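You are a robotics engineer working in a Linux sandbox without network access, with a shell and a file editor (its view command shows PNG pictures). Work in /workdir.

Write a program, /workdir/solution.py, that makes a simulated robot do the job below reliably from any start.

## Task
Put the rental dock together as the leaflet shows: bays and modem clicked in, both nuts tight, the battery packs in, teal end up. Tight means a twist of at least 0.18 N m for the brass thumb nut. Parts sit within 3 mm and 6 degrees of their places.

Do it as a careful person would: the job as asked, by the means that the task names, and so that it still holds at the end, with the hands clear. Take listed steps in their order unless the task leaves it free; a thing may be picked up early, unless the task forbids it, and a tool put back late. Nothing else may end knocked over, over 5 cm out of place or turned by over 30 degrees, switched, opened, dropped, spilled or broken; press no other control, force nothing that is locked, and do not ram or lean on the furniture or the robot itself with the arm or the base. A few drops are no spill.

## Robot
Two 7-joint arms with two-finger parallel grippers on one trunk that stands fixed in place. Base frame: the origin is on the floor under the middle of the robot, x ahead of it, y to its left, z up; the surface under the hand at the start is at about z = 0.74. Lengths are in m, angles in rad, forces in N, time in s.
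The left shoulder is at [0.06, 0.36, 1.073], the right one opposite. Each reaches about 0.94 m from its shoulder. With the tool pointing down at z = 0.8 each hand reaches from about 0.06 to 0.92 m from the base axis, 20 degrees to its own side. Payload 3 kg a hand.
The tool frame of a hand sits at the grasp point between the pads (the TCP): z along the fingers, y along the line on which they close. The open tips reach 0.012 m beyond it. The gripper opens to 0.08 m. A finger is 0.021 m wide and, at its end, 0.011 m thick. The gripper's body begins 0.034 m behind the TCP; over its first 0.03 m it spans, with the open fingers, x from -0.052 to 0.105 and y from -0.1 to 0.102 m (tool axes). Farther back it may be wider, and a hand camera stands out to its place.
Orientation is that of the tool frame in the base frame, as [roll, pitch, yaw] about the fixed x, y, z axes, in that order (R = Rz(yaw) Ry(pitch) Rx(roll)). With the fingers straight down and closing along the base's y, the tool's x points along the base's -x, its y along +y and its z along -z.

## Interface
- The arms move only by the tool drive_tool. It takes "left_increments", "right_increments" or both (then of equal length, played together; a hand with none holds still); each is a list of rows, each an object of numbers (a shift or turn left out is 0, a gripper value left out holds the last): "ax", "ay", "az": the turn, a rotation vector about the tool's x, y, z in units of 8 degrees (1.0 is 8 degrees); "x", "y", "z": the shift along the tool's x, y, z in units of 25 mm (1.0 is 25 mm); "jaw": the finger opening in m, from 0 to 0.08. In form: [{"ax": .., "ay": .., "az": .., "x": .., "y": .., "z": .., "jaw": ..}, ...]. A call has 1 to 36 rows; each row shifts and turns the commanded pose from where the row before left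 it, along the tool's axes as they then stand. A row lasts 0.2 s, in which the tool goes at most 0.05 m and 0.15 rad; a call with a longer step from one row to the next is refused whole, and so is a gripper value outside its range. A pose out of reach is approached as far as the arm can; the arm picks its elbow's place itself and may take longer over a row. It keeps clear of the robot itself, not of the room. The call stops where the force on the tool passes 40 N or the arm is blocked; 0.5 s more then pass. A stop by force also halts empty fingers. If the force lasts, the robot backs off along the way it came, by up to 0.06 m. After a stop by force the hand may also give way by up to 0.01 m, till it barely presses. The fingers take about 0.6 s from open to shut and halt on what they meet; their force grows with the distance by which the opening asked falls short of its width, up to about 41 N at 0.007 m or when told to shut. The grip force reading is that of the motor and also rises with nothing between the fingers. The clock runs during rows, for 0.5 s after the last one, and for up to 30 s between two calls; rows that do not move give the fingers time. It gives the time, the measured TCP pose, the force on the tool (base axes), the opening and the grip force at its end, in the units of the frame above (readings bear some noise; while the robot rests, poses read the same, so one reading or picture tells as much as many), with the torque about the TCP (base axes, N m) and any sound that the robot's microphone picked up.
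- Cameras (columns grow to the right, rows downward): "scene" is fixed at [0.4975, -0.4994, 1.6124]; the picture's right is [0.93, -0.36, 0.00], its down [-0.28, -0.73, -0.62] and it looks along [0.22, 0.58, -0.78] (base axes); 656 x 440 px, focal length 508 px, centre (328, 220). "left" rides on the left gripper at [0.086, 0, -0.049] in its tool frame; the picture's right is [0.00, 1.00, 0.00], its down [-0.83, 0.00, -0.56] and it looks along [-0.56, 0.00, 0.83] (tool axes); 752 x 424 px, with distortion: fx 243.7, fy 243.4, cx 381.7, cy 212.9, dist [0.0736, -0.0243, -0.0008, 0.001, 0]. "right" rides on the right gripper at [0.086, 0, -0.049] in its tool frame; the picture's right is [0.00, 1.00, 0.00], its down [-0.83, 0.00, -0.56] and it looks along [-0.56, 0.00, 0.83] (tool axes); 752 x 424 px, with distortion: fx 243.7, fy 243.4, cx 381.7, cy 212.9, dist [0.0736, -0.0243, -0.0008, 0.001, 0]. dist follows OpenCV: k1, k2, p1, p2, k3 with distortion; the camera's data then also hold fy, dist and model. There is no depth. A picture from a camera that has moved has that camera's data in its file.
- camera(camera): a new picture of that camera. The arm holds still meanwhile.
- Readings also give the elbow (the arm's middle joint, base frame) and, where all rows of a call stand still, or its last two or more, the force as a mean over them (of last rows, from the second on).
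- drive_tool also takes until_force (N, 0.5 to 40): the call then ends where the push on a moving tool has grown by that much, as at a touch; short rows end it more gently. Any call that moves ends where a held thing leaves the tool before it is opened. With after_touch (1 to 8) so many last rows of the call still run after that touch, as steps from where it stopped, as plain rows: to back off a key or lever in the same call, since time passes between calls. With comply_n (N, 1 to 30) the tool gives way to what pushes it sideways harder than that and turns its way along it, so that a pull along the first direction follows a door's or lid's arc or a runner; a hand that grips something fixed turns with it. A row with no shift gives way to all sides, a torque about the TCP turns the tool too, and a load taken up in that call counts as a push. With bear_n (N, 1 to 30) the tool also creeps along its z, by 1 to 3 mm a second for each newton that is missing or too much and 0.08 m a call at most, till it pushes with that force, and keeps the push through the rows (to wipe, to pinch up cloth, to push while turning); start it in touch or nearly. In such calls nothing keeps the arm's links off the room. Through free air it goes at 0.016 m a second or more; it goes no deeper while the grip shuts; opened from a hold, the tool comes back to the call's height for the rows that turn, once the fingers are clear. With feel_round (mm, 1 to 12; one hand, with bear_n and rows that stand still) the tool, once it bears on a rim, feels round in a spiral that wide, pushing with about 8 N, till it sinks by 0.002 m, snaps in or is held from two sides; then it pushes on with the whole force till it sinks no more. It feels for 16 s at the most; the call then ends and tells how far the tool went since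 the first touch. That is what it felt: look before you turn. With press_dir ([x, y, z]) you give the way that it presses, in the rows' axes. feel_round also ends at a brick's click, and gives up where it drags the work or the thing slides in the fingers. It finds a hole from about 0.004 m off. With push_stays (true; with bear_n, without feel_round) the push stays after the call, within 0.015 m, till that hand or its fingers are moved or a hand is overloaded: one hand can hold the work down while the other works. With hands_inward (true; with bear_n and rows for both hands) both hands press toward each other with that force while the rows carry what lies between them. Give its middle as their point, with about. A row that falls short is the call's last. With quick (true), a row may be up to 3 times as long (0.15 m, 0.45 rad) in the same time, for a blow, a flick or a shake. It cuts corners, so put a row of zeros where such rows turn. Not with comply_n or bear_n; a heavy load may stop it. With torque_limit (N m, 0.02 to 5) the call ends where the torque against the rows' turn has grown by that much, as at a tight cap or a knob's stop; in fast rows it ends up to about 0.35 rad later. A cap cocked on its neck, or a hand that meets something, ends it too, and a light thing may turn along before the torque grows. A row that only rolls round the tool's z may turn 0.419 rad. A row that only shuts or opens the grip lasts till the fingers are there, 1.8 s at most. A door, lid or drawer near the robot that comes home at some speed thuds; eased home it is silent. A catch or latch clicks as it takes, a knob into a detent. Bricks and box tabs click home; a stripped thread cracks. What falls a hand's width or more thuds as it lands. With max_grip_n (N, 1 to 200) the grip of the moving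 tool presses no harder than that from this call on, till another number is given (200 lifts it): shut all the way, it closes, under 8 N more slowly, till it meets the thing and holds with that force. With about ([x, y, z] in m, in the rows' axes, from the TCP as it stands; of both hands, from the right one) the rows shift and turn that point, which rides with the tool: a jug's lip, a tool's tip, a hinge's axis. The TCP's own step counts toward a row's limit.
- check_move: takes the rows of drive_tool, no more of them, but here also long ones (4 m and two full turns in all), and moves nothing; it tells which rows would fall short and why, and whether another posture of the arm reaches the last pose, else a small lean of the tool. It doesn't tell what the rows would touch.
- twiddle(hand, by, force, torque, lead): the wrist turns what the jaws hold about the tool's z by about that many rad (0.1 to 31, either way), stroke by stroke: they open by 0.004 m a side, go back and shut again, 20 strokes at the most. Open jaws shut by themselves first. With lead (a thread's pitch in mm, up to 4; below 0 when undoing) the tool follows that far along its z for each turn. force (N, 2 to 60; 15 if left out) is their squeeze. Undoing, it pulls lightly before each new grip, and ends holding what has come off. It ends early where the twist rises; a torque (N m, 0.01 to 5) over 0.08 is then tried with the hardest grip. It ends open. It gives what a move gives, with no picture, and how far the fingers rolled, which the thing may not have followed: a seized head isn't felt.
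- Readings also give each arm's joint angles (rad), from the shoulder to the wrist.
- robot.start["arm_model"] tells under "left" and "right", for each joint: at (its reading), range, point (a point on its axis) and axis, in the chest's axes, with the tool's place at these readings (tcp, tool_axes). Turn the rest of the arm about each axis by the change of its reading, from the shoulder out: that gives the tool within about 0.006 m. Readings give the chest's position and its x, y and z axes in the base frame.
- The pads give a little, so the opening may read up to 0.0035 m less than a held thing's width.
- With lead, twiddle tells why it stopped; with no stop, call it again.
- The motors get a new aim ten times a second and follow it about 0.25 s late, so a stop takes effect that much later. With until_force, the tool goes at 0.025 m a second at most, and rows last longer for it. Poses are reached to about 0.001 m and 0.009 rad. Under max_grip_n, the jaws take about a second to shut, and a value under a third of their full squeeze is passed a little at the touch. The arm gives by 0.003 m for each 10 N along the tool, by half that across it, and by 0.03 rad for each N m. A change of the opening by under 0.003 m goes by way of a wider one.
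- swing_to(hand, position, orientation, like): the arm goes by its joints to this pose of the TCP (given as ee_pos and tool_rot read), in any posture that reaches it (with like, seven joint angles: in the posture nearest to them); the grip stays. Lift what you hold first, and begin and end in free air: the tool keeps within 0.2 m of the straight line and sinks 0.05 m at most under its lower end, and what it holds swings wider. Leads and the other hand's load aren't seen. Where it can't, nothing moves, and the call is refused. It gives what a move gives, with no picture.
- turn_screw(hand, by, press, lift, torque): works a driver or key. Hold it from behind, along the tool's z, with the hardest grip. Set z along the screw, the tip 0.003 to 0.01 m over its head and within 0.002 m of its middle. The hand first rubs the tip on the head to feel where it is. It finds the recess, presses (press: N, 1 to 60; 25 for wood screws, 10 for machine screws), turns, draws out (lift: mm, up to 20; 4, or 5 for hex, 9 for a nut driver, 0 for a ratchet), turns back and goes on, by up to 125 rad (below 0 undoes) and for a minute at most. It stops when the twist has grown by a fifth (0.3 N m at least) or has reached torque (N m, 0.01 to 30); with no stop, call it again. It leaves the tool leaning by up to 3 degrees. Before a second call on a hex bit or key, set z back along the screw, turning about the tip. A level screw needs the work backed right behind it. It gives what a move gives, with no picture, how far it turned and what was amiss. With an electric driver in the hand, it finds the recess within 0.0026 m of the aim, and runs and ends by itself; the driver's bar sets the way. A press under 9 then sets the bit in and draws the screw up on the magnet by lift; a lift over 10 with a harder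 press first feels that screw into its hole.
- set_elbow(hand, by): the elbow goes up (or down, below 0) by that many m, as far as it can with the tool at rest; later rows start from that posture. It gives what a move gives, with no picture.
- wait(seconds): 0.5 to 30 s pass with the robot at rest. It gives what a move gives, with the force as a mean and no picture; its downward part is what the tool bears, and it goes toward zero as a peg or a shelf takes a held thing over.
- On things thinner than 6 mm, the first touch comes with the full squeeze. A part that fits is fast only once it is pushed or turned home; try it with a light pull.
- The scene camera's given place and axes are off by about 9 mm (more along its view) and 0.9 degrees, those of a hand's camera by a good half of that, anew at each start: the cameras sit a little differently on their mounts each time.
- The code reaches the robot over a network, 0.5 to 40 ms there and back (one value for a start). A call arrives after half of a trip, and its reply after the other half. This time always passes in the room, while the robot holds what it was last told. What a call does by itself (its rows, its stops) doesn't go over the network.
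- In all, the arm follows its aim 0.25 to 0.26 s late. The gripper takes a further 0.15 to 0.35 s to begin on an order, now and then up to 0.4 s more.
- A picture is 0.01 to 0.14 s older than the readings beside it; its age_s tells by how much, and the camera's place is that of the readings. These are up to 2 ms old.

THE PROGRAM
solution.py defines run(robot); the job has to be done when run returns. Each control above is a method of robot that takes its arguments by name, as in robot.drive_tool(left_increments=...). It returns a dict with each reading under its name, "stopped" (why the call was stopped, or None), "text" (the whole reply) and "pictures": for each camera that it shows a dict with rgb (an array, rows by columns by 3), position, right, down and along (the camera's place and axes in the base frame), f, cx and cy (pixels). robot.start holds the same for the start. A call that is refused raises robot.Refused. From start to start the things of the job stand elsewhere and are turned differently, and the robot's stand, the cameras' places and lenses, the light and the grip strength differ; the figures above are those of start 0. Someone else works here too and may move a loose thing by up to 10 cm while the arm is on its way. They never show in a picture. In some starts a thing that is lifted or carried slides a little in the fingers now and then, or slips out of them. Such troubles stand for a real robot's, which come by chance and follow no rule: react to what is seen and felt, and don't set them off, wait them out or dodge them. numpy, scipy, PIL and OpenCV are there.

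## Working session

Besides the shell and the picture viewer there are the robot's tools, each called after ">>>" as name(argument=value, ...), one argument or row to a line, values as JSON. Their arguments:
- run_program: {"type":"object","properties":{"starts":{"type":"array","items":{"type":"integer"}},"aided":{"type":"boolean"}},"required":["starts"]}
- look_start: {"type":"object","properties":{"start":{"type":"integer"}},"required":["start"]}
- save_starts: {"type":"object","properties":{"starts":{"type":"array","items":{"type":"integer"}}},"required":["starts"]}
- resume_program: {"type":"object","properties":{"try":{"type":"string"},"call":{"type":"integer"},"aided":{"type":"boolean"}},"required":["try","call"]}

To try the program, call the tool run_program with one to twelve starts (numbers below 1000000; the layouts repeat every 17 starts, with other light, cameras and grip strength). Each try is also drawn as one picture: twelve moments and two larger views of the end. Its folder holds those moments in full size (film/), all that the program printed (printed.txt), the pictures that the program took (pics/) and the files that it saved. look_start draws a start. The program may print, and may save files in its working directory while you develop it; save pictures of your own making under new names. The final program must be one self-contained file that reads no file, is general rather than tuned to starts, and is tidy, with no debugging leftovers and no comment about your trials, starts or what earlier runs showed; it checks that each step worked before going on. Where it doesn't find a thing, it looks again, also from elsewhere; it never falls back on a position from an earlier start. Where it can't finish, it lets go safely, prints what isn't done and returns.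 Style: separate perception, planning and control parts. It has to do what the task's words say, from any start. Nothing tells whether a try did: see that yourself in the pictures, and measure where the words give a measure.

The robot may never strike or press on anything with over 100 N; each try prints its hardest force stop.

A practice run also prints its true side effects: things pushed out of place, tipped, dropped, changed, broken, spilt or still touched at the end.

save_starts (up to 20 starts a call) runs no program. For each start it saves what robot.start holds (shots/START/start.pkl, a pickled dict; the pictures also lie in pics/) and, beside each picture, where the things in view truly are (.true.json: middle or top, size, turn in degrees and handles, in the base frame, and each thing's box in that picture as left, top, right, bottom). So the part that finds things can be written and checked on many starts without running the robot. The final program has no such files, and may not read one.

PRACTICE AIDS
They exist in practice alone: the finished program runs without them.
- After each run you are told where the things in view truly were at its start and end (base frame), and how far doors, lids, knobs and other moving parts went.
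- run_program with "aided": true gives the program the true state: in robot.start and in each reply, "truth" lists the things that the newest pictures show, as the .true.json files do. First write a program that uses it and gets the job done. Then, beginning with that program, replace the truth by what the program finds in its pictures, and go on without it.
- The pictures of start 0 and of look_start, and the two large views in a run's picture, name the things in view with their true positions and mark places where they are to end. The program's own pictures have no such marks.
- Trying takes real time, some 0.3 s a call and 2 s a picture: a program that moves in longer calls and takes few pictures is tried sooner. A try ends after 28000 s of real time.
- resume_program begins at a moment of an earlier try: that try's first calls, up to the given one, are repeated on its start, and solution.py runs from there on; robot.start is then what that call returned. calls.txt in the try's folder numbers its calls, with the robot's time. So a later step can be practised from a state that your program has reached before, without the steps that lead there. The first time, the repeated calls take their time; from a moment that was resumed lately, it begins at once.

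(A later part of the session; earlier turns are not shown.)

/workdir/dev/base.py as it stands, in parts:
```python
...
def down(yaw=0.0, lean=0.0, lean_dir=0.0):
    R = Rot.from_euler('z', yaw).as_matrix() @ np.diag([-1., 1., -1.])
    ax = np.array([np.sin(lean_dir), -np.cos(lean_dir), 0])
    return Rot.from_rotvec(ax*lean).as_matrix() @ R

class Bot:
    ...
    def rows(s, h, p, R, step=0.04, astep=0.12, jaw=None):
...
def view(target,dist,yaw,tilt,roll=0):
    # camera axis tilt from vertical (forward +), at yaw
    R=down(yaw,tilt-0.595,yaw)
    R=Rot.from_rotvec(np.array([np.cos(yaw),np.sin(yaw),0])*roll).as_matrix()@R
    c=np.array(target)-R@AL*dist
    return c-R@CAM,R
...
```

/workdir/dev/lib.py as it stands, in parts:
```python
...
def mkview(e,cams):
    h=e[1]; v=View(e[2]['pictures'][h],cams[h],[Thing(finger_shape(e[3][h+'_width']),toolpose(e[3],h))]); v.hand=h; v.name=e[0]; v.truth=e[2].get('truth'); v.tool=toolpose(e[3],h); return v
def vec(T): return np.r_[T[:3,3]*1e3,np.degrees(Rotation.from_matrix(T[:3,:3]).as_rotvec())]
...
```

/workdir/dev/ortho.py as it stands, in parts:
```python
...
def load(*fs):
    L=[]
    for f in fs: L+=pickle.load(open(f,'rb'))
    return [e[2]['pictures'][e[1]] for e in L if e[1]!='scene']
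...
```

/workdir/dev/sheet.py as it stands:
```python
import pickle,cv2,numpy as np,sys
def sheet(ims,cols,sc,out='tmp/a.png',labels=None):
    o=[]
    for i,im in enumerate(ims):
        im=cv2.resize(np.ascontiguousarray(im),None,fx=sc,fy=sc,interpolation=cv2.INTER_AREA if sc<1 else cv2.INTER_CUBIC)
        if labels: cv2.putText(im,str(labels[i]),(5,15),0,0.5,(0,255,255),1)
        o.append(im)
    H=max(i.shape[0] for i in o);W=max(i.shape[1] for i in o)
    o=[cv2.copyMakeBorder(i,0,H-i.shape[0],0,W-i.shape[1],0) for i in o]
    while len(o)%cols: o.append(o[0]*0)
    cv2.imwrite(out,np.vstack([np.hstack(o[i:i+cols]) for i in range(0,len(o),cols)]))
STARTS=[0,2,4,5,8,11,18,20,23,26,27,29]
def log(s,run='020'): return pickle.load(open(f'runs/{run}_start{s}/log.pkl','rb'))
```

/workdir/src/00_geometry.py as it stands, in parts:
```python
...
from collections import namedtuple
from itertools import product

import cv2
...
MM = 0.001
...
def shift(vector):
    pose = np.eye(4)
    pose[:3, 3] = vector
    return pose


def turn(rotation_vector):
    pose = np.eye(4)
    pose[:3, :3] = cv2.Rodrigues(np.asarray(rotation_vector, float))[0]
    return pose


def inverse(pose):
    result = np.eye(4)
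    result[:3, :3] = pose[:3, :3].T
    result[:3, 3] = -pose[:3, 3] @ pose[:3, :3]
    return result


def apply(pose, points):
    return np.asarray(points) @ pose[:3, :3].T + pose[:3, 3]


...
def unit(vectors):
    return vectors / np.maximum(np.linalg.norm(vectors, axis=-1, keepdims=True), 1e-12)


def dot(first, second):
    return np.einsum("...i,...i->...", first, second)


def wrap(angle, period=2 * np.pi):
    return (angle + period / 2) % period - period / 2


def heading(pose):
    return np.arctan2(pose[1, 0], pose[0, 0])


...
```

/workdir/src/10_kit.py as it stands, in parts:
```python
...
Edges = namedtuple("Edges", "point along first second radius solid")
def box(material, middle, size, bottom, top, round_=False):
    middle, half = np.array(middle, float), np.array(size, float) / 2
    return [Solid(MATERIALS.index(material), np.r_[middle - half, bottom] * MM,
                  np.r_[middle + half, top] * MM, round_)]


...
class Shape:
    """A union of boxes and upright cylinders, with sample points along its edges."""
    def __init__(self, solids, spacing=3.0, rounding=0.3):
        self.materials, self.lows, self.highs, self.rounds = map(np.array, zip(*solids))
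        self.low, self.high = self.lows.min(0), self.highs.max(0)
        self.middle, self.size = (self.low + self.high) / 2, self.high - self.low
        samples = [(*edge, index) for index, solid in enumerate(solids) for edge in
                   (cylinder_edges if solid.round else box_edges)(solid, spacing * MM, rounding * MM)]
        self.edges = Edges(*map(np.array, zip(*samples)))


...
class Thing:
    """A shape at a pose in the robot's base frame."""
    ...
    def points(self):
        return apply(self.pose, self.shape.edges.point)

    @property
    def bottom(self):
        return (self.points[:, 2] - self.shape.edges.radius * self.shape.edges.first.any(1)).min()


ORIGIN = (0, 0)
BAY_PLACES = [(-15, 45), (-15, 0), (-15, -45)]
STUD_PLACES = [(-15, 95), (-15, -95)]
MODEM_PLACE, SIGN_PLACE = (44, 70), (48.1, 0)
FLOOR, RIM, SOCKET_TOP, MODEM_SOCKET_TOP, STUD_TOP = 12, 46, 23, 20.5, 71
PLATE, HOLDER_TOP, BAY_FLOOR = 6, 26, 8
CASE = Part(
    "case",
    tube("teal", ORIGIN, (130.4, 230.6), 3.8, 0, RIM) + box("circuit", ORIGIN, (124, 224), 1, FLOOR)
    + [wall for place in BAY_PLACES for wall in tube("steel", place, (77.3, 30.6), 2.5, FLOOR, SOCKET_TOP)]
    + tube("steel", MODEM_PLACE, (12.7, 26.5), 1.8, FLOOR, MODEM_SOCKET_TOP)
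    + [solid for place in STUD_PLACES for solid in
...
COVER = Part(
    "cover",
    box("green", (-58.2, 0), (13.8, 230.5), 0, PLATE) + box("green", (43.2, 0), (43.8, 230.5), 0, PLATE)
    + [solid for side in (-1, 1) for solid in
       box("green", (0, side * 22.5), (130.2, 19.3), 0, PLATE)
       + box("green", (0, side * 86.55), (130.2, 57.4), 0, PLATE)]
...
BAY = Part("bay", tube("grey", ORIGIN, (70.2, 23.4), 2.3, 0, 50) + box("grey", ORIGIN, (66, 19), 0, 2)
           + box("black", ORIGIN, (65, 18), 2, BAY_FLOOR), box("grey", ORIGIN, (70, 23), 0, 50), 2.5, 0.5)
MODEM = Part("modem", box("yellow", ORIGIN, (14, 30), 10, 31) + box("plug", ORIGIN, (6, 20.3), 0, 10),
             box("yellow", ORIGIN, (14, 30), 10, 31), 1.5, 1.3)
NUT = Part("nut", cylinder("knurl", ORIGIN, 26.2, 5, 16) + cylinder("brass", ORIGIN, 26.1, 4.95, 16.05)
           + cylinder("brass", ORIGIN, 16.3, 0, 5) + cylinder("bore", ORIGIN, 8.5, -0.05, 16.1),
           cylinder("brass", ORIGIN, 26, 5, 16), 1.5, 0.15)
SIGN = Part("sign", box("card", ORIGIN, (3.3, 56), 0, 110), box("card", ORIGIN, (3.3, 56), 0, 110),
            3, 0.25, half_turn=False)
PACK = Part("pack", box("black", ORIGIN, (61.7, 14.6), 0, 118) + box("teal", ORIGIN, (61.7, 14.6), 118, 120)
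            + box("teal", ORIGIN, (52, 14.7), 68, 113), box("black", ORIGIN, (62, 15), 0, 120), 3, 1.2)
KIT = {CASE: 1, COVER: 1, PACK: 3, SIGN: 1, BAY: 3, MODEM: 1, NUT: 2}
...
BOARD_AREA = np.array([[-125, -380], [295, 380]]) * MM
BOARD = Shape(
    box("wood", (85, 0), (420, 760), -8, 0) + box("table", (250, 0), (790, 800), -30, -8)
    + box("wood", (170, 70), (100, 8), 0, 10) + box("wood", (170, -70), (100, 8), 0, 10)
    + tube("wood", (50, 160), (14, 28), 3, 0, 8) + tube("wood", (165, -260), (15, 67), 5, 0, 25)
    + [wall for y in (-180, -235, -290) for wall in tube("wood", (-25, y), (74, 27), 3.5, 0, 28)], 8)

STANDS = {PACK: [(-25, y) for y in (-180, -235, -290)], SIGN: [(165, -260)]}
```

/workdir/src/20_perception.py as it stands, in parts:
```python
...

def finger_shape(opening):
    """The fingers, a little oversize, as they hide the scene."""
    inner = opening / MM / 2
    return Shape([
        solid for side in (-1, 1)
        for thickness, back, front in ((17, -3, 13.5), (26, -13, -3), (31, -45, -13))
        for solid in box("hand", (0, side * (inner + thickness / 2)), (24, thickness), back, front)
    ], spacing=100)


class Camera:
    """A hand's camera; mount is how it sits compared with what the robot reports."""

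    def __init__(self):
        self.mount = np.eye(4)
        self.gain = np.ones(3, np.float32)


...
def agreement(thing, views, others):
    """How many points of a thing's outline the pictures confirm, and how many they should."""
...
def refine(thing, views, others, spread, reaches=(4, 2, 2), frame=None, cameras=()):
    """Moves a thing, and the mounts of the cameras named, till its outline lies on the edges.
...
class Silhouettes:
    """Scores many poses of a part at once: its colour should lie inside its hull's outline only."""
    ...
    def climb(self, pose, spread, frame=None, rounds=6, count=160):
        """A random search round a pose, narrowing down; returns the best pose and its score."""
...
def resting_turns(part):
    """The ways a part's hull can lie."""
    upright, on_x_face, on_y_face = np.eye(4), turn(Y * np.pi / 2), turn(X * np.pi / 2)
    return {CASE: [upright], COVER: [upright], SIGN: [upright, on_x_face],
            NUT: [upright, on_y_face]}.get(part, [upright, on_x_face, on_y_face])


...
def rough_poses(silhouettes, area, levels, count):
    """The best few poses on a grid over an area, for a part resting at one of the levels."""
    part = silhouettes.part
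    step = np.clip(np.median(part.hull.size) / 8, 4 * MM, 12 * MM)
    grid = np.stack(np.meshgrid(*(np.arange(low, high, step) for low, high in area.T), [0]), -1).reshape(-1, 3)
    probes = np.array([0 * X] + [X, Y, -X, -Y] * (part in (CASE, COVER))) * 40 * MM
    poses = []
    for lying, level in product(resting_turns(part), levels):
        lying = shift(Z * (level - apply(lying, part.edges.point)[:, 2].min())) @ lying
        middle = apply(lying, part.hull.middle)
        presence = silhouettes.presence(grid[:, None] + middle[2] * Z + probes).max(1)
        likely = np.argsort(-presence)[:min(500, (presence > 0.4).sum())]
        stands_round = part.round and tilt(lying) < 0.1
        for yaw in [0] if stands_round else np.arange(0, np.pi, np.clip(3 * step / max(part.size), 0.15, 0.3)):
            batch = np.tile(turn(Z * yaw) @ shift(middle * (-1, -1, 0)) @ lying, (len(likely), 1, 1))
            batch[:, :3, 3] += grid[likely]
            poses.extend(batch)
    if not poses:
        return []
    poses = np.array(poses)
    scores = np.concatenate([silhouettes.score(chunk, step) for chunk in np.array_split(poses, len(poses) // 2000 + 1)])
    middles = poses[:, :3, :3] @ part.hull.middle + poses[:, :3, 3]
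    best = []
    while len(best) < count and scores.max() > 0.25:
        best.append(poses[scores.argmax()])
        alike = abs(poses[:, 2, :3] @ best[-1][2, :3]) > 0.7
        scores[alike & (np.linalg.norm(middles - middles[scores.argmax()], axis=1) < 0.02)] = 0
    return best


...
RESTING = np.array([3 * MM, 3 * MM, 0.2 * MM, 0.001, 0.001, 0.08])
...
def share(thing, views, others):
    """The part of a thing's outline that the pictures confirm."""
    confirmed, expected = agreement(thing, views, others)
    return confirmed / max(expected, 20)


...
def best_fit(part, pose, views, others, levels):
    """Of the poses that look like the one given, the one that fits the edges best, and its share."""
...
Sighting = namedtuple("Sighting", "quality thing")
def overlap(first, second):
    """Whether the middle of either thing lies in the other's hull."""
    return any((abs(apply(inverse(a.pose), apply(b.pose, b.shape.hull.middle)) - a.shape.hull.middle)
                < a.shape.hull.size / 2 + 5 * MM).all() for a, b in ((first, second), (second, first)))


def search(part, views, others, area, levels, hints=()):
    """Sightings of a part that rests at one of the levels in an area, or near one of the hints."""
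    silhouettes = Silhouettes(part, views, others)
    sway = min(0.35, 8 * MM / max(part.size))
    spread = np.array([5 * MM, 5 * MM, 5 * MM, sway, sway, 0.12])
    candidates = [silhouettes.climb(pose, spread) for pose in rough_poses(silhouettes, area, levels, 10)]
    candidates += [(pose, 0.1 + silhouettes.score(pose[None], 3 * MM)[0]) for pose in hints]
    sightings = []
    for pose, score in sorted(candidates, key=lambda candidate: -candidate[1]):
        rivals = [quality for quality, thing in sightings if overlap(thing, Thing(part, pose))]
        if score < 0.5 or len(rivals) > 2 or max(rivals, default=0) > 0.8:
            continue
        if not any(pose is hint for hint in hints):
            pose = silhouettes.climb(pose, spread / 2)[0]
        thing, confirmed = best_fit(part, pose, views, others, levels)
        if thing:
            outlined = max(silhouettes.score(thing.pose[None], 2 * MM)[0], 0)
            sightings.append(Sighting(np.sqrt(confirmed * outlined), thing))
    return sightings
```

View /workdir/tmp/a.png

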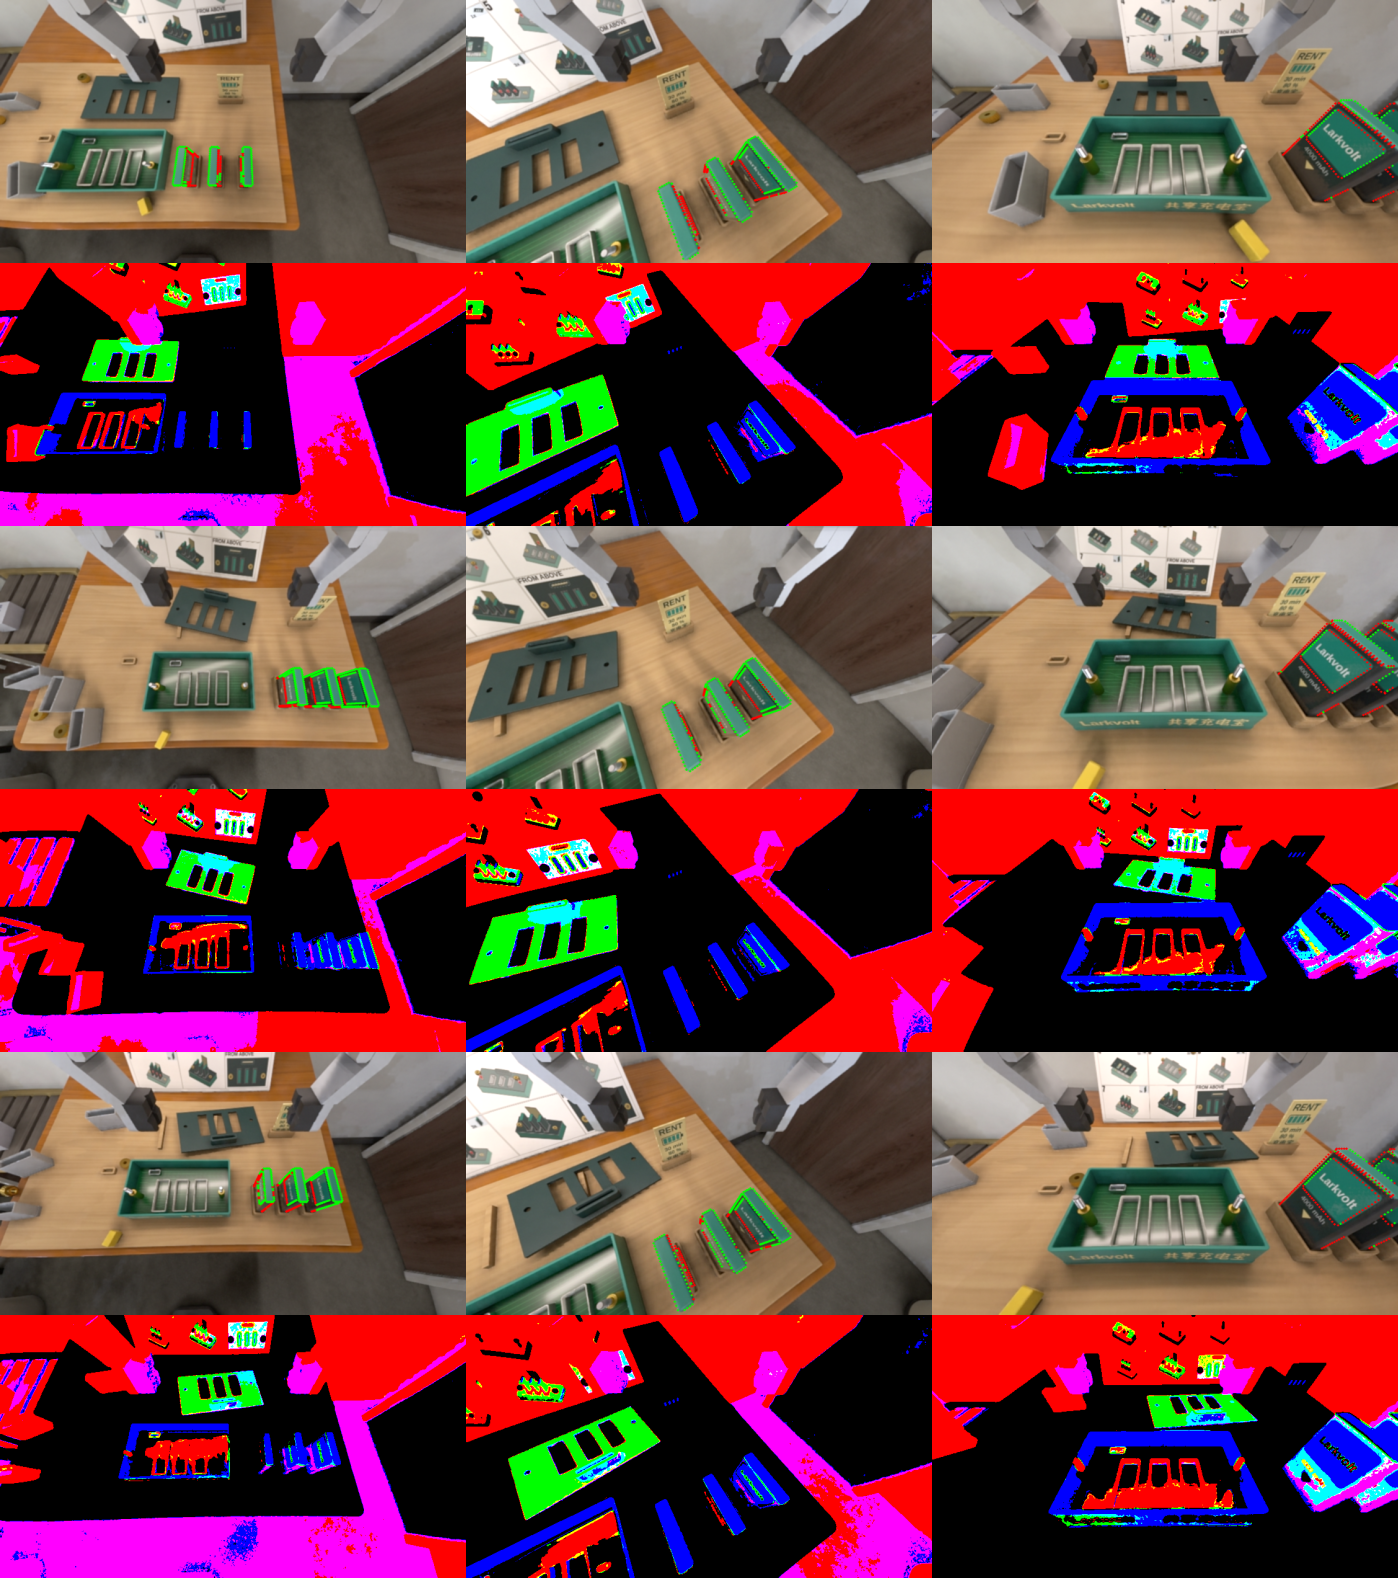

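```bash
cd /workdir && python - <<'E'
s=open('src/10_kit.py').read()
s=s.replace('''        self.edges = Edges(*map(np.array, zip(*samples)))
''','''        self.edges = edges = Edges(*map(np.array, zip(*samples)))
        self.corners = edges.point + edges.radius[:, None] * (edges.first + edges.second)
''')
s=s.replace('''        return apply(self.pose, self.shape.edges.point)

    @property
    def bottom(self):
        return (self.points[:, 2] - self.shape.edges.radius * self.shape.edges.first.any(1)).min()
''','''        return apply(self.pose, self.shape.corners)

    @property
    def bottom(self):
        return self.points[:, 2].min()
''')
s=s.replace('''STANDS = {PACK: [(-25, y) for y in (-180, -235, -290)], SIGN: [(165, -260)]}
''','''STANDS = {PACK: [at((-25, y)) for y in (-180, -235, -290)], SIGN: [at((165, -260))]}
LEAFLET = Shape(box("card", (405, 0), (200, 800), 0, 300), 50)
BOARD_LEVEL, BOARD_THICKNESS, RAIL_HEIGHT = 0.748, 8 * MM, 10 * MM

# The leaflet's steps. A part goes to a place in the case, or in the part of the step that
# is its host. It meets the first rim at the height entry above that place and is past
# all rims below the height inside; push seats it.
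Step = namedtuple("Step", "name part host place entry inside push")
STEPS = (
    [Step(f"bay {n}", BAY, None, at(place, FLOOR), (SOCKET_TOP - FLOOR) * MM, 7 * MM, 25)
     for n, place in enumerate(BAY_PLACES, 1)]
    + [Step("modem", MODEM, None, at(MODEM_PLACE, FLOOR), (MODEM_SOCKET_TOP - FLOOR) * MM, 5.5 * MM, 25),
       Step("cover", COVER, None, at(ORIGIN, RIM), (STUD_TOP - RIM) * MM, 3 * MM, 0)]
    + [Step(f"nut {n}", NUT, None, at(place, RIM + PLATE), (STUD_TOP - RIM - PLATE) * MM, 11 * MM, 0)
       for n, place in enumerate(STUD_PLACES, 1)]
    + [Step("sign", SIGN, "cover", at(SIGN_PLACE, PLATE), (HOLDER_TOP - PLATE) * MM, 4 * MM, 0)]
    + [Step(f"pack {n}", PACK, f"bay {n}", at(ORIGIN, BAY_FLOOR), (50 - BAY_FLOOR) * MM, 4 * MM, 0) for n in (1, 2, 3)])
THREAD_LEAD, THREAD_LENGTH = 1.25 * MM / (2 * np.pi), 7.5 * MM

# The gripper in its tool frame: the body, and a finger's thickness from its root to its tip.
HAND = Shape(box("hand", ORIGIN, (40, 154), -34, -24) + box("hand", ORIGIN, (64, 204), -125, -30)
             + box("hand", (-2, 0), (104, 160), -125, -39) + box("hand", (80, 0), (60, 32), -110, -49)
             + box("hand", ORIGIN, (120, 120), -280, -125), 100)
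FINGER_PROFILE = [(27, -40, -13), (24, -13, -9), (19, -9, -4), (15.5, -4, 1), (13.5, 1, 6), (12, 6, 12)]
WIDEST = 0.08


def finger_shape(opening, margin=0):
    """Both fingers, oversize by a margin in millimetres on all but their inner faces."""
    inner = opening / MM / 2
    return Shape([solid for side in (-1, 1) for thickness, back, front in FINGER_PROFILE for solid in
                  box("hand", (0, side * (inner + thickness / 2 + margin)),
                      (21 + 2 * margin, thickness + 2 * margin), back, front + margin)], 100)
''')
s=s.replace('''ORIGIN = (0, 0)
''','''def at(place, height=0):
    return shift(np.r_[place, height] * MM)


ORIGIN = (0, 0)
''')
open('src/10_kit.py','w').write(s)

s=open('src/20_perception.py').read()
i=s.index('def finger_shape'); j=s.index('class Camera')
s=s[:i]+s[j:]
s=s.replace("apply(lying, part.edges.point)","apply(lying, part.corners)")
i=s.index('def search(')
s=s[:i]+'''def search(part, views, others, area, levels):
    """Sightings of a part that rests at one of the levels in an area."""
    silhouettes = Silhouettes(part, views, others)
    sway = min(0.35, 8 * MM / max(part.size))
    spread = np.array([5 * MM, 5 * MM, 5 * MM, sway, sway, 0.12])
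    guesses = rough_poses(silhouettes, area, levels, 4 + 3 * KIT[part])
    sightings = []
    for pose, score in sorted((silhouettes.climb(pose, spread, rounds=4) for pose in guesses), key=lambda c: -c[1]):
        rivals = [quality for quality, thing in sightings if overlap(thing, Thing(part, pose))]
        if score < 0.45 or len(rivals) > 2 or max(rivals, default=0) > 0.75:
            continue
        thing, confirmed = best_fit(part, silhouettes.climb(pose, spread / 2)[0], views, others, levels)
        if thing:
            outlined = max(silhouettes.score(thing.pose[None], 2 * MM)[0], 0)
            sightings.append(Sighting(np.sqrt(confirmed * outlined), thing))
    return sightings


class World:
    """What is known of the work: the board, the case, the loose parts and those built in."""

    SEEN = 0.38  # the least share of confirmed outline with which a thing counts as there

    def __init__(self):
        self.board = self.case = None
        self.loose, self.built = [], {}

    def around(self, thing=None):
        return [other for other in (self.board, self.case, *self.built.values(), *self.loose) if other is not thing]

    def host(self, step):
        return self.built[step.host] if step.host else self.case

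    def goal(self, step):
        """Where a step's part is to sit; a host that is the same half turned counts as facing like the case."""
        host = self.host(step).pose
        yaw = heading(self.case.pose) + wrap(heading(host) - heading(self.case.pose), np.pi)
        return shift(host[:3, 3]) @ turn(Z * yaw) @ step.place

    def missing(self):
        known = [thing.shape for thing in self.around()]
        return [part for part, count in KIT.items() if known.count(part) < count]

    def spot_case(self, views):
        """Finds the case roughly anywhere in front of the robot."""
        sightings = search(CASE, views, [], np.array([[0.4, -0.5], [1.0, 0.5]]), [BOARD_LEVEL])
        if sightings:
            self.case = max(sightings, key=lambda sighting: sighting.quality).thing
            if self.case.pose[0, 0] < 0:
                self.case.pose = self.case.pose @ turn(Z * np.pi)
            self.board = Thing(BOARD, self.case.pose)
        return bool(sightings)

    def calibrate(self, views):
        """Finds the case and the cameras' mounts together, from views all round the case."""
        cameras = list(dict.fromkeys(view.camera for view in views))
        spread = np.array([0.02, 0.02, 0.01, 0.0005, 0.0005, 0.1])
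        self.case.pose = shift(np.r_[self.case.pose[:2, 3], BOARD_LEVEL]) @ turn(Z * heading(self.case.pose))
        for camera in cameras:
            own = [view for view in views if view.camera is camera]
            refine(self.case, own, [], spread, (14, 10, 7, 5, 3, 3, 2, 2), cameras=[camera])
        refine(self.case, views, [], spread, (2, 2, 2), cameras=cameras)
        self.board.pose = self.case.pose
        return all(share(self.case, [view for view in views if view.camera is camera], []) > 0.55
                   for camera in cameras)

    def expect_in_stands(self):
        self.loose = [Thing(part, self.board.pose @ place) for part, places in STANDS.items() for place in places]

    def follow(self, thing, views, spread=RESTING, frame=None):
        """Fits a thing anew near its last pose; tells whether the pictures show it there."""
        others = self.around(thing)
        guesses = [thing.pose, Silhouettes(thing.shape, views, others).climb(thing.pose, 2 * spread, frame)[0]]
        results = []
        for guess, favour in zip(guesses, (1.1, 1)):
            trial = Thing(thing.shape, guess)
            refine(trial, views, others, spread, frame=frame)
            confirmed, expected = agreement(trial, views, others)
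            results.append((favour * confirmed / max(expected, 20), trial.pose))
        confirmed, pose = max(results, key=lambda result: result[0])
        if confirmed > self.SEEN:
            self.move(thing, pose)
        return confirmed > self.SEEN

    def move(self, thing, pose):
        """Gives a thing a new pose; what is built into the case goes with it."""
        change = pose @ inverse(thing.pose)
        for part in [thing, *self.built.values()] if thing is self.case else [thing]:
            part.pose = change @ part.pose

    def drop_absent(self, views):
        """Forgets the loose things that the pictures should show but do not."""
        for thing in list(self.loose):
            confirmed, expected = agreement(thing, views, self.around(thing))
            if expected >= 30 and confirmed < self.SEEN * expected and not self.follow(thing, views):
                self.loose.remove(thing)

    def take_stock(self, views):
        """Checks what is known against the pictures and searches them for what is missing."""
        self.drop_absent(views)
        level = self.board.pose[2, 3]
        area = self.board.pose[:2, 3] + BOARD_AREA + [[-0.03], [0.03]]
        for group in ([COVER], [PACK, SIGN], [BAY], [MODEM, NUT]):
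            sightings = [sighting for part in group if part in self.missing() for sighting in
                         search(part, views, self.around(), area, [level, level + RAIL_HEIGHT * (part is COVER)])]
            for quality, thing in sorted(sightings, key=lambda sighting: -sighting.quality):
                taken = any(overlap(thing, other) for other in self.loose)
                if quality > self.SEEN and thing.shape in self.missing() and not taken:
                    self.loose.append(thing)
'''
s=s.replace("product(resting_turns(part), levels)","product(resting_turns(part), set(levels))")
open('src/20_perception.py','w').write(s)
E
cat > src/30_planning.py <<'E'

# ======================================================================================
# Planning: which hand takes a part how, where it may rest on the way, and the paths.
# ======================================================================================

SHOULDERS = {"left": np.array([0.06, 0.36, 1.073]), "right": np.array([0.06, -0.36, 1.073])}
DOWN = np.diag([-1.0, 1, -1, 1])
PARKING = {side: shift([0.38, np.sign(shoulder[1]) * 0.5, 1.08]) @ DOWN for side, shoulder in SHOULDERS.items()}
YAW_RANGE = 2.86  # to either side of the wrist's middle
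CAMERA_PLACE, CAMERA_AXIS = np.array([0.086, 0, -0.049]), np.array([-0.56, 0, 0.828])
HOVER = 0.09


def raised(pose, height):
    return shift(Z * height) @ pose


def middle_yaw(side, positions):
    """The hand's yaw at which its last joint is in the middle of its range."""
    away = positions - SHOULDERS[side]
    return np.arctan2(away[..., 1], away[..., 0]) - np.sign(SHOULDERS[side][1]) * np.pi / 4


def hand_yaw(side, poses):
    middle = middle_yaw(side, poses[..., :3, 3])
    yaw = np.arctan2(-poses[..., 1, 0] - poses[..., 0, 1], poses[..., 1, 1] - poses[..., 0, 0])
    return middle + wrap(yaw - middle)


def lean(poses):
    return np.arccos(np.clip(-poses[..., 2, 2], -1, 1))


def reach_left(side, poses):
    """How much farther the arm could stretch at these poses of its tool."""
    axis = poses[..., :3, 2]
    wrist = poses[..., :3, 3] - 0.207 * axis - SHOULDERS[side]
    along = dot(wrist, axis)
    return 0.719 - np.hypot(along, np.linalg.norm(wrist - along[..., None] * axis, axis=-1) - 0.088)


def strain(side, poses):
    """A cost of tool poses that grows with lean and near the arm's limits; infinite beyond them."""
    reach = np.minimum(reach_left(side, poses), reach_left(side, raised(poses, HOVER)))
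    yaw = YAW_RANGE - abs(hand_yaw(side, poses) - middle_yaw(side, poses[..., :3, 3]))
    cost = lean(poses) ** 2 + 0.3 * np.maximum(1 - reach / 0.025, 0) ** 2 + 0.3 * np.maximum(1 - yaw / 0.5, 0) ** 2
    return np.where((reach > 0.003) & (yaw > 0.08), cost, np.inf)


def between(side, start, end, step, turn_step, ramp=1):
    """Poses along a straight move that keeps the wrist in its range, slow at both ends for ramp rows."""
    first, last = (np.r_[pose[:3, 3], unit(np.cross(pose[:3, 2], Z)) * lean(pose), hand_yaw(side, pose)]
                   for pose in (start, end))
    change = last - first
    length = max(np.linalg.norm(change[:3]) / step, (np.linalg.norm(change[3:6]) + abs(change[6])) / turn_step)
    speeds = np.zeros(0)
    while speeds.sum() <= length:
        ranks = np.arange(1, len(speeds) + 2)
        speeds = np.minimum(np.minimum(ranks, ranks[::-1]) / ramp, 1)
    states = first + change * (np.cumsum(speeds) / speeds.sum())[:, None]
    return [shift(state[:3]) @ turn(state[3:6]) @ turn(Z * state[6]) @ DOWN for state in states]


def surface(shape, spacing):
    """Points all over the faces of a shape's solids."""
    points = []
    for low, high in zip(shape.lows, shape.highs):
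        grid = np.array(list(product(*(np.linspace(a, b, 2 + int((b - a) / spacing)) for a, b in zip(low, high)))))
        points.extend(grid[((grid == low) | (grid == high)).any(1)])
    return np.array(points)


HAND_POINTS = surface(HAND, 9 * MM)
FINGER_POINTS = surface(finger_shape(2 * MM), 4 * MM)


def finger_points(opening):
    return FINGER_POINTS + np.sign(FINGER_POINTS) * Y * (opening / 2 - MM)


class Terrain:
    """The height of the work over each square millimetre, also widened by two safety margins."""

    CORNER, CELLS = np.array([0.25, -0.8]), np.array([1000, 1600])

    def __init__(self, things):
        self.exact = np.zeros(self.CELLS[::-1], np.float32)
        patches = [thing.points[thing.shape.edges.solid == solid]
                   for thing in things for solid in set(thing.shape.edges.solid)]
        for patch in sorted(patches, key=lambda patch: patch[:, 2].max()):
            cv2.fillConvexPoly(self.exact, cv2.convexHull(self._cells(patch)), patch[:, 2].max())
        self.narrow, self.wide = (cv2.dilate(self.exact, cv2.getStructuringElement(cv2.MORPH_ELLIPSE, (size, size)))
                                  for size in (5, 13))

    @classmethod
    def of(cls, world, without=None):
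        return cls([*world.around(without), Thing(LEAFLET, world.board.pose)])

    def _cells(self, points):
        return np.round((points[:, :2] - self.CORNER) / MM).astype(np.int32)

    def under(self, points, heights):
        column, row = np.clip(self._cells(points), 0, self.CELLS - 1).T
        return heights[row, column]

    def gap(self, points, heights):
        return (points[:, 2] - self.under(points, heights)).min()

    def admits(self, tool, opening):
        """Whether the hand has room at a pose, and so on the way straight down to it."""
        return (self.gap(apply(tool, finger_points(opening)), self.narrow) > 0.4 * MM
                and self.gap(apply(tool, HAND_POINTS), self.wide) > 4 * MM)


# Where a part can be held: the axis along which the fingers close, the point between
# their tips, the width there, and a cost that puts the better holds first.
HOLDS = {
    BAY: [(Y, (0, 0, 44), 23.4, 0), (X, (0, 0, 44), 70.2, 0.5), (X, (0, 0, 33), 70.2, 0.6),
          (Y, (22, 0, 42), 23.4, 0.6), (Y, (-22, 0, 42), 23.4, 0.6)],
    MODEM: [(Y, (0, 0, 25), 30, 0), (X, (0, 0, 25), 14, 0.1), (Y, (0, 0, 20), 30, 0.3), (X, (0, 0, 20), 14, 0.4)],
    NUT: [(turn(Z * angle)[:3, 1], (0, 0, 10.5), 26, 0) for angle in np.arange(12) * np.pi / 12],
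    COVER: [(Y, (48.1, 0, 18), 71, 0), (Y, (8, 22.5, 3.5), 19.3, 0.3), (Y, (8, -22.5, 3.5), 19.3, 0.3)],
    SIGN: [(Y, (0, 0, 101), 56, 0), (X, (0, 0, 101), 3.3, 0.3)],
    PACK: [(X, (0, 0, 110), 61.7, 0), (Y, (0, 0, 110), 14.6, 0.1)],
}
SEATING_LEAN = {BAY: 0.42, MODEM: 0.42, NUT: 1.3, COVER: 0.85, SIGN: 0.55, PACK: 0.55}
RESTING_LEAN = 1.1

Grasp = namedtuple("Grasp", "pose width cost")
Transfer = namedtuple("Transfer", "side thing grasp goal")


def opening_for(width, gap):
    return min(width + 2 * gap, WIDEST)


PICK_GAP, RELEASE_GAP = 4 * MM, 2.5 * MM


@lru_cache(None)
def grasps_of(part):
    """Tool poses in a part's frame, from every side round each hold."""
    grasps = []
    pitches = np.r_[np.arange(-8, 9) * 0.1, np.linspace(0.95, 2 * np.pi - 0.95, 24)]
    for (axis, anchor, width, cost), flip, pitch in product(HOLDS[part], (1, -1), pitches):
        along = turn(axis * pitch)[:3, :3] @ -Z
        for bite, extra in ((6, 0), (9.3, 0.15), (3, 0.05)):
            pose = shift((np.array(anchor) - along * bite) * MM)
            pose[:3, :3] = np.column_stack([np.cross(flip * axis, along), flip * axis, along])
            grasps.append(Grasp(pose, width * MM, cost + extra))
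    return grasps


@lru_cache(None)
def fits_round(part, index):
    """Whether the open hand stays clear of the part that it is about to take."""
    pose, width, _ = grasps_of(part)[index]
    for points, margin in ((finger_points(opening_for(width, RELEASE_GAP)), 0.5 * MM), (HAND_POINTS, 3 * MM)):
        points = apply(pose, points)
        points = points[((points > part.low - margin) & (points < part.high + margin)).all(1), None]
        inside = ((points > part.lows - margin) & (points < part.highs + margin)).all(2)
        radial = np.linalg.norm((points - (part.lows + part.highs) / 2)[..., :2], axis=2)
        if (inside & (~part.rounds | (radial < (part.highs - part.lows)[:, 0] / 2 + margin))).any():
            return False
    return True


def alike(part, pose):
    """The poses that are the same to a part as the one given."""
    count = 12 if part.round else 2 if part.half_turn else 1
    return [pose @ turn(Z * 2 * np.pi * k / count) for k in range(count)]


def transfers(thing, goals, terrain, sides, most_lean):
    """The ways to take a thing and set it at one of the goals, best first; sides holds a cost for each hand."""
    part, grasps = thing.shape, grasps_of(thing.shape)
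    poses, costs = np.array([grasp.pose for grasp in grasps]), np.array([grasp.cost for grasp in grasps])
    picks, places = thing.pose @ poses, np.array(goals)[:, None] @ poses
    costs = np.where((lean(picks) < RESTING_LEAN) & (abs(picks[:, 2, 1]) < 0.5), costs + picks[:, 2, 1] ** 2, np.inf)
    costs = np.where(lean(places) < most_lean, costs, np.inf)
    totals = np.array([costs + extra + 0.5 * strain(side, picks) + strain(side, places)
                       for side, extra in sides.items()])

    @lru_cache(None)
    def can_pick(index):
        return fits_round(part, index) and terrain.admits(picks[index], opening_for(grasps[index].width, PICK_GAP))

    for flat in np.argsort(totals, axis=None)[:np.isfinite(totals).sum()]:
        side, goal, index = np.unravel_index(flat, totals.shape)
        if can_pick(index) and terrain.admits(places[goal, index], opening_for(grasps[index].width, RELEASE_GAP)):
            yield totals[side, goal, index], Transfer(list(sides)[side], thing, grasps[index], goals[goal])


def resting_places(world, thing, terrain):
    """Poses in which a part can stand upright for a new grip, those with the most room first."""
    part, board = thing.shape, world.board
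    if part in STANDS:
        return [board.pose @ place for place in STANDS[part]
                if not any(overlap(Thing(part, board.pose @ place), other) for other in world.loose
                           if other is not thing)]
    bare, places = Terrain([board]), []
    footprint = surface(part.hull, 4 * MM)
    footprint = footprint[footprint[:, 2] == footprint[:, 2].min()]
    open_board = abs(terrain.exact - board.pose[2, 3]) < MM
    room = cv2.distanceTransform(open_board.astype(np.uint8), cv2.DIST_L2, 3) * MM
    for x, y, yaw in product(range(-80, 200, 20), range(-340, 341, 20), (0, np.pi / 2)):
        pose = board.pose @ at((x, y)) @ turn(Z * yaw)
        points = apply(pose, footprint)
        ground = bare.under(points, bare.exact)
        feet = footprint[ground > ground.max() - MM, :2]
        steady = (np.maximum(feet.min(0), -feet.max(0)) < -0.15 * part.hull.size[:2]).all()
        free = terrain.under(points, terrain.wide).max() < ground.max() + MM
        if steady and free and (part is COVER or open_board[tuple(terrain._cells(points).T[::-1])].all()):
            cost = np.linalg.norm(pose[:2, 3] - thing.pose[:2, 3]) + 0.3 * pose[0, 3]
            cost -= 4 * min(terrain.under(points, room).min(), 0.07)
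            places.append((cost, raised(pose, ground.max() - pose[2, 3])))
    return [pose for _, pose in sorted(places, key=lambda place: place[0])]


def plans(world, step, sides):
    """Transfers that bring a part to a step's place; after them, those that bring one to where that can be done."""
    part = step.part
    goals = alike(part, world.goal(step))
    terrains = {thing: Terrain.of(world, thing) for thing in world.loose if thing.shape is part}
    direct = (transfers(thing, goals, terrain, sides, SEATING_LEAN[part]) for thing, terrain in terrains.items())
    for _, transfer in islice(merge(*direct, key=lambda option: option[0]), 30):
        yield transfer, True
    for thing, terrain in terrains.items():
        options = []
        for place in resting_places(world, thing, terrain)[:60]:
            rests = [place @ turn(Z * angle) for angle in (0, np.pi)] if part is COVER else alike(part, place)
            for first, transfer in islice(transfers(thing, rests, terrain, sides, RESTING_LEAN), 1):
                onward = transfers(Thing(part, transfer.goal), goals, terrain, sides, SEATING_LEAN[part])
                options += [(first + second + 0.03 * len(options), transfer) for second, _ in islice(onward, 1)]
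            if len(options) == 8:
                break
        for _, transfer in sorted(options, key=lambda option: option[0]):
            yield transfer, False


def route(side, start, end, terrain, load=()):
    """The corners of the lowest safe way between two tool poses: up, across and down."""
    points = np.vstack([HAND_POINTS[::3], finger_points(WIDEST)[::5], finger_points(0)[::5], *load])
    floor = BOARD_LEVEL + 0.065
    for height in np.arange(min(start[2, 3], end[2, 3]), 1.2, 0.01):
        first, last = (raised(pose, max(height - pose[2, 3], 0)) for pose in (start, end))
        swept = (apply(pose, points) for pose in [first, *between(side, first, last, 0.012, 0.08)])
        if all(cloud[:, 2].min() > floor and terrain.gap(cloud, terrain.wide) > 0.012 for cloud in swept):
            return [first, last, end]
    return None


def viewpoint(side, target, yaw, slant, distance):
    """A tool pose, high above all parts, whose camera looks at a target from as near as the arm reaches."""
    rotation = turn(Z * yaw) @ turn(Y * (0.595 - slant)) @ DOWN
    pose = shift(target - apply(rotation, CAMERA_PLACE + CAMERA_AXIS * distance)) @ rotation
    pose = raised(pose, max(BOARD_LEVEL + 0.17 - apply(pose, HAND_POINTS)[:, 2].min(), 0.925 - pose[2, 3], 0))
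    homeward = unit((SHOULDERS[side] - pose[:3, 3]) * (1, 1, 0))
    while reach_left(side, pose) < 0.02:
        pose = shift(homeward * 0.01) @ pose
    return pose


def strokes(terrain, centre, opening):
    """For each hand, the widest range of yaws over which it can turn a nut there; the widest first."""
    options = []
    for side in SHOULDERS:
        yaws = middle_yaw(side, centre) + np.arange(-YAW_RANGE + 0.3, YAW_RANGE - 0.3, 0.05)
        poses = np.array([shift(centre) @ turn(Z * yaw) @ DOWN for yaw in yaws])
        free = [np.isfinite(cost) and terrain.admits(pose, opening) for pose, cost in zip(poses, strain(side, poses))]
        runs = [[yaw for yaw, _ in run] for ok, run in groupby(zip(yaws, free), key=lambda pair: pair[1]) if ok]
        if runs:
            run = max(runs, key=len)
            middle, half = (run[0] + run[-1]) / 2, min((run[-1] - run[0]) / 2 - 0.05, 1.2)
            options.append((half + min(reach_left(side, poses[0]), 0.1), side, middle + half, middle - half))
    return [option[1:] for option in sorted(options, reverse=True) if option[2] - option[3] > 0.3]
E
python - <<'E'
s=open('/workdir/src/00_geometry.py').read()
s=s.replace("from itertools import product\n","from functools import lru_cache\nfrom heapq import merge\nfrom itertools import groupby, islice, product\n")
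open('/workdir/src/00_geometry.py','w').write(s)
s=open('/workdir/dev/lib.py').read()
s=s.replace("finger_shape(e[3][h+'_width'])","finger_shape(e[3][h+'_width'],1.5)")
open('/workdir/dev/lib.py','w').write(s)
E
ls shots; cat summ.py; python - <<'E'
import json
print(json.load(open('/workdir/shots/11/pics/000_scene.true.json')) if 0 else '')
E
ls shots/11 shots/11/pics
```

```text
0
1
10
11
12
13
14
15
16
2
3
4
5
6
7
8
9
import json,glob,pickle,sys
for s in sorted(int(p.split('/')[1]) for p in glob.glob('shots/*')):
    th={}
    for c in ['scene','left','right']:
        for t in json.load(open(f'shots/{s}/pics/000_{c}.true.json'))['things']:
            th[(t['name'],tuple(t['centre']))]=t
    st=pickle.load(open(f'shots/{s}/start.pkl','rb'))
    print('start',s,st['left_ee_pos'],st['right_ee_pos'],st['chest position'] if 'chest position' in st else '')
    print('   ',' | '.join(f"{k[0].split()[-1]} {k[1][0]:.3f} {k[1][1]:.3f} {k[1][2]:.3f} {t['yaw']:.0f}" for k,t in sorted(th.items())))

shots/11:
pics
start.pkl

shots/11/pics:
000_left.json
000_left.png
000_left.true.json
000_right.json
000_right.png
000_right.true.json
000_scene.json
000_scene.png
000_scene.true.json
```

```bash
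cd /workdir && cat >> dev/lib.py <<'E'
import json
NAMES={'case':CASE,'cover':COVER,'bay':BAY,'plug':MODEM,'nut':NUT,'sign':SIGN,'pack':PACK}
def true_world(s):
    th={}
    for c in ['scene','left','right']:
        for t in json.load(open(f'/workdir/shots/{s%17}/pics/000_{c}.true.json'))['things']: th[(t['name'],tuple(t['centre']))]=t
    w=World()
    for t in th.values():
        k=t['name'].split()[-1]
        if k not in NAMES: continue
        part=NAMES[k]; c=t['centre']; z=t['foot_top_z'][0]
        x=Thing(part,shift([c[0],c[1],z if part is not COVER else 0.758])@turn(Z*np.radians(t['yaw']+90)))
        if part is NUT and t['tilt']>10:
            x.pose=shift(c)@turn(Z*np.radians(t['yaw']+90))@turn(Y*np.radians(t['tilt']))@shift(-part.middle)
        if part is CASE: w.case=x; w.board=Thing(BOARD,x.pose)
        else: w.loose.append(x)
    return w
E
cat > dev/p1.py <<'E'
exec(open('dev/lib.py').read())
for s in [int(a) for a in sys.argv[1:]]:
    w=true_world(s); side='left'; line=''
    for step in STEPS:
        for k in range(3):
            t0=time.time()
            r=next(plans(w,step,{h:0.1*(h!=side) for h in SHOULDERS}),None)
            if r is None: line+=' | %s NONE'%step.name; break
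            t,direct=r; side=t.side
            pk,pl=t.thing.pose@t.grasp.pose,t.goal@t.grasp.pose
            line+=' | %s %s w%.0f l%.1f/%.1f'%(step.name[:3] if direct else 'RELAY(%.2f %.2f)'%tuple(t.goal[:2,3]),side[0],t.grasp.width*1e3,lean(pk),lean(pl))
            if time.time()-t0>3: line+=' %.0fs'%(time.time()-t0)
            t.thing.pose=t.goal
            if direct:
                w.loose.remove(t.thing); w.built[step.name]=t.thing
                if step.part is NUT: line+=' '+str([(a[0],round(float(b-c),1)) for a,b,c in strokes(Terrain.of(w,t.thing),t.goal[:3,3]+Z*0.0165,0.034)])
                break
    print(s,line)
E
export OMP_NUM_THREADS=1; python dev/p1.py 0 1 2 3 4 5 6 7 8 > tmp/o1 2>&1 & python dev/p1.py 9 10 11 12 13 14 15 16 >tmp/o2 2>&1; wait; cat tmp/o1 tmp/o2
```

```text
0  | bay l w23 l0.0/0.0 | bay l w23 l0.0/0.0 | bay l w23 l0.2/0.2 | modem NONE | cov l w71 l0.4/0.4 | nut l w26 l0.0/0.0 [('l', 2.4), ('r', 2.4)] | nut l w26 l0.3/0.3 [('l', 0.7)] | sig r w56 l0.0/0.0 | pac r w15 l0.0/0.0 | pac r w15 l0.0/0.0 | pac r w15 l0.0/0.0
1  | bay l w23 l0.0/0.0 | bay l w23 l0.0/0.0 | bay l w70 l0.2/0.2 | mod l w30 l0.0/0.0 | cov r w71 l0.0/0.0 | nut l w26 l0.2/0.2 [('l', 2.4), ('r', 2.4)] | nut 2 NONE | sig r w56 l0.0/0.0 | pac r w15 l0.0/0.0 | pac r w15 l0.0/0.0 | pac r w15 l0.0/0.0
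2  | bay l w23 l0.0/0.0 | bay l w23 l0.0/0.0 | RELAY(0.84 0.15) l w70 l0.5/0.5 | bay l w23 l0.1/0.1 | RELAY(0.66 0.13) l w14 l0.0/0.0 | mod l w30 l0.0/0.0 | cov r w71 l0.1/0.1 | nut l w26 l1.1/0.5 [('l', 2.4), ('r', 2.4)] | nut 2 NONE | sig r w56 l0.1/0.1 | pac r w15 l0.0/0.0 | pac r w15 l0.0/0.0 | pac r w15 l0.0/0.0
3  | bay l w23 l0.0/0.0 | bay l w23 l0.0/0.0 | RELAY(0.83 0.18) l w70 l0.6/0.6 | bay l w23 l0.1/0.1 | mod l w30 l0.0/0.0 | cov r w71 l0.5/0.5 | nut r w26 l0.0/0.0 [('l', 2.4), ('r', 2.4)] | nut l w26 l0.0/0.0 [('l', 0.6)] | sig r w56 l0.0/0.0 | pac r w15 l0.0/0.0 | pac r w15 l0.0/0.0 | pac r w15 l0.0/0.0
4  | bay l w23 l0.0/0.0 | bay l w23 l0.0/0.0 | bay l w23 l0.0/0.0 | mod l w30 l0.0/0.0 | RELAY(0.81 -0.09) l w19 l0.6/0.6 | cov r w71 l0.3/0.3 | nut r w26 l0.0/0.0 [('r', 2.4), ('l', 2.4)] | nut r w26 l0.0/0.0 [('l', 0.6)] | sig r w56 l0.0/0.0 | pac r w15 l0.0/0.0 | pac r w15 l0.0/0.0 | pac r w15 l0.0/0.0
Traceback (most recent call last):
  File "/workdir/dev/p1.py", line 7, in <module>
    r=next(plans(w,step,{h:0.1*(h!=side) for h in SHOULDERS}),None)
  File "/workdir/src/30_planning.py", line 223, in plans
    goals = alike(part, world.goal(step))
                        ~~~~~~~~~~^^^^^^
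  File "/workdir/src/20_perception.py", line 435, in goal
    host = self.host(step).pose
           ~~~~~~~~~^^^^^^
  File "/workdir/src/20_perception.py", line 431, in host
    return self.built[step.host] if step.host else self.case
           ~~~~~~~~~~^^^^^^^^^^^
KeyError: 'cover'
9  | bay l w23 l0.0/0.0 | bay l w23 l0.0/0.0 | bay l w23 l0.2/0.2 | mod l w30 l0.0/0.0 | cov r w71 l0.5/0.5 | nut l w26 l0.0/0.0 [('l', 2.4), ('r', 2.4)] | nut l w26 l0.0/0.0 [('l', 0.6)] | sig r w56 l0.0/0.0 | pac r w15 l0.0/0.0 | pac r w15 l0.0/0.0 | pac r w15 l0.0/0.0
10  | bay l w23 l0.0/0.0 | bay l w23 l0.0/0.0 | bay l w23 l0.0/0.0 | mod l w30 l0.0/0.0 | cov l w71 l0.4/0.4 | nut l w26 l0.0/0.0 [('l', 2.4), ('r', 2.4)] | nut l w26 l0.4/0.4 [('l', 0.7)] | sig r w56 l0.0/0.0 | pac r w15 l0.0/0.0 | pac r w15 l0.0/0.0 | pac r w15 l0.0/0.0
11  | bay l w23 l0.0/0.0 | bay l w23 l0.0/0.0 | bay l w23 l0.0/0.0 | mod l w30 l0.0/0.0 | cov l w71 l0.1/0.1 | nut l w26 l0.0/0.0 [('l', 2.4), ('r', 2.4)] | nut l w26 l0.8/0.1 [('l', 0.6)] | sig r w56 l0.0/0.0 | pac r w15 l0.0/0.0 | pac r w15 l0.0/0.0 | pac r w15 l0.0/0.0
12  | bay l w23 l0.0/0.0 | bay l w23 l0.0/0.0 | bay l w23 l0.0/0.0 | RELAY(0.62 0.12) l w14 l0.3/0.3 6s | mod l w30 l0.0/0.0 | RELAY(0.86 0.20) l w71 l0.4/0.4 | cov l w71 l0.1/0.1 | nut l w26 l0.0/0.0 [('l', 2.4), ('r', 2.4)] | nut l w26 l0.1/0.1 [('l', 0.6)] | sig r w56 l0.1/0.1 | pac r w15 l0.0/0.0 | pac r w15 l0.0/0.0 | pac r w15 l0.0/0.0
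13  | bay l w23 l0.0/0.0 | bay l w23 l0.0/0.0 | bay l w23 l0.0/0.0 | mod l w30 l0.0/0.0 | cov r w71 l0.5/0.5 | nut r w26 l0.2/0.2 [('l', 2.4), ('r', 2.4)] | nut l w26 l0.0/0.0 [('l', 0.6)] | sig r w56 l0.0/0.0 | pac r w15 l0.0/0.0 | pac r w15 l0.0/0.0 | pac r w15 l0.0/0.0
14  | bay l w23 l0.0/0.0 | bay l w23 l0.0/0.0 | bay l w23 l0.0/0.0 | mod l w30 l0.0/0.0 | RELAY(0.81 -0.04) r w19 l0.5/0.5 | cov r w71 l0.4/0.4 | nut r w26 l0.0/0.0 [('l', 2.4), ('r', 2.4)] | nut l w26 l0.1/0.1 [('l', 0.6)] | sig r w56 l0.0/0.0 | pac r w15 l0.0/0.0 | pac r w15 l0.0/0.0 | pac r w15 l0.0/0.0
15  | bay l w23 l0.0/0.0 | bay l w23 l0.0/0.0 | bay l w23 l0.0/0.0 | RELAY(0.61 0.13) l w14 l0.0/0.0 | mod l w30 l0.0/0.0 | cov r w71 l0.1/0.1 | nut r w26 l0.0/0.0 [('r', 2.4), ('l', 2.4)] | nut l w26 l0.3/0.3 [('l', 0.6)] | sig r w56 l0.0/0.0 | pac r w15 l0.0/0.0 | pac r w15 l0.0/0.0 | pac r w15 l0.0/0.0
16  | bay l w23 l0.0/0.0 | bay l w23 l0.0/0.0 | bay l w70 l0.1/0.1 | RELAY(0.61 0.16) l w30 l0.5/0.5 | mod l w30 l0.0/0.0 | cov l w71 l0.2/0.2 | nut l w26 l0.0/0.0 [('l', 2.4), ('r', 2.4)] | nut l w26 l0.0/0.0 [('l', 0.6)] | sig r w56 l0.0/0.0 | pac r w15 l0.0/0.0 | pac r w15 l0.0/0.0 | pac r w15 l0.0/0.0
```

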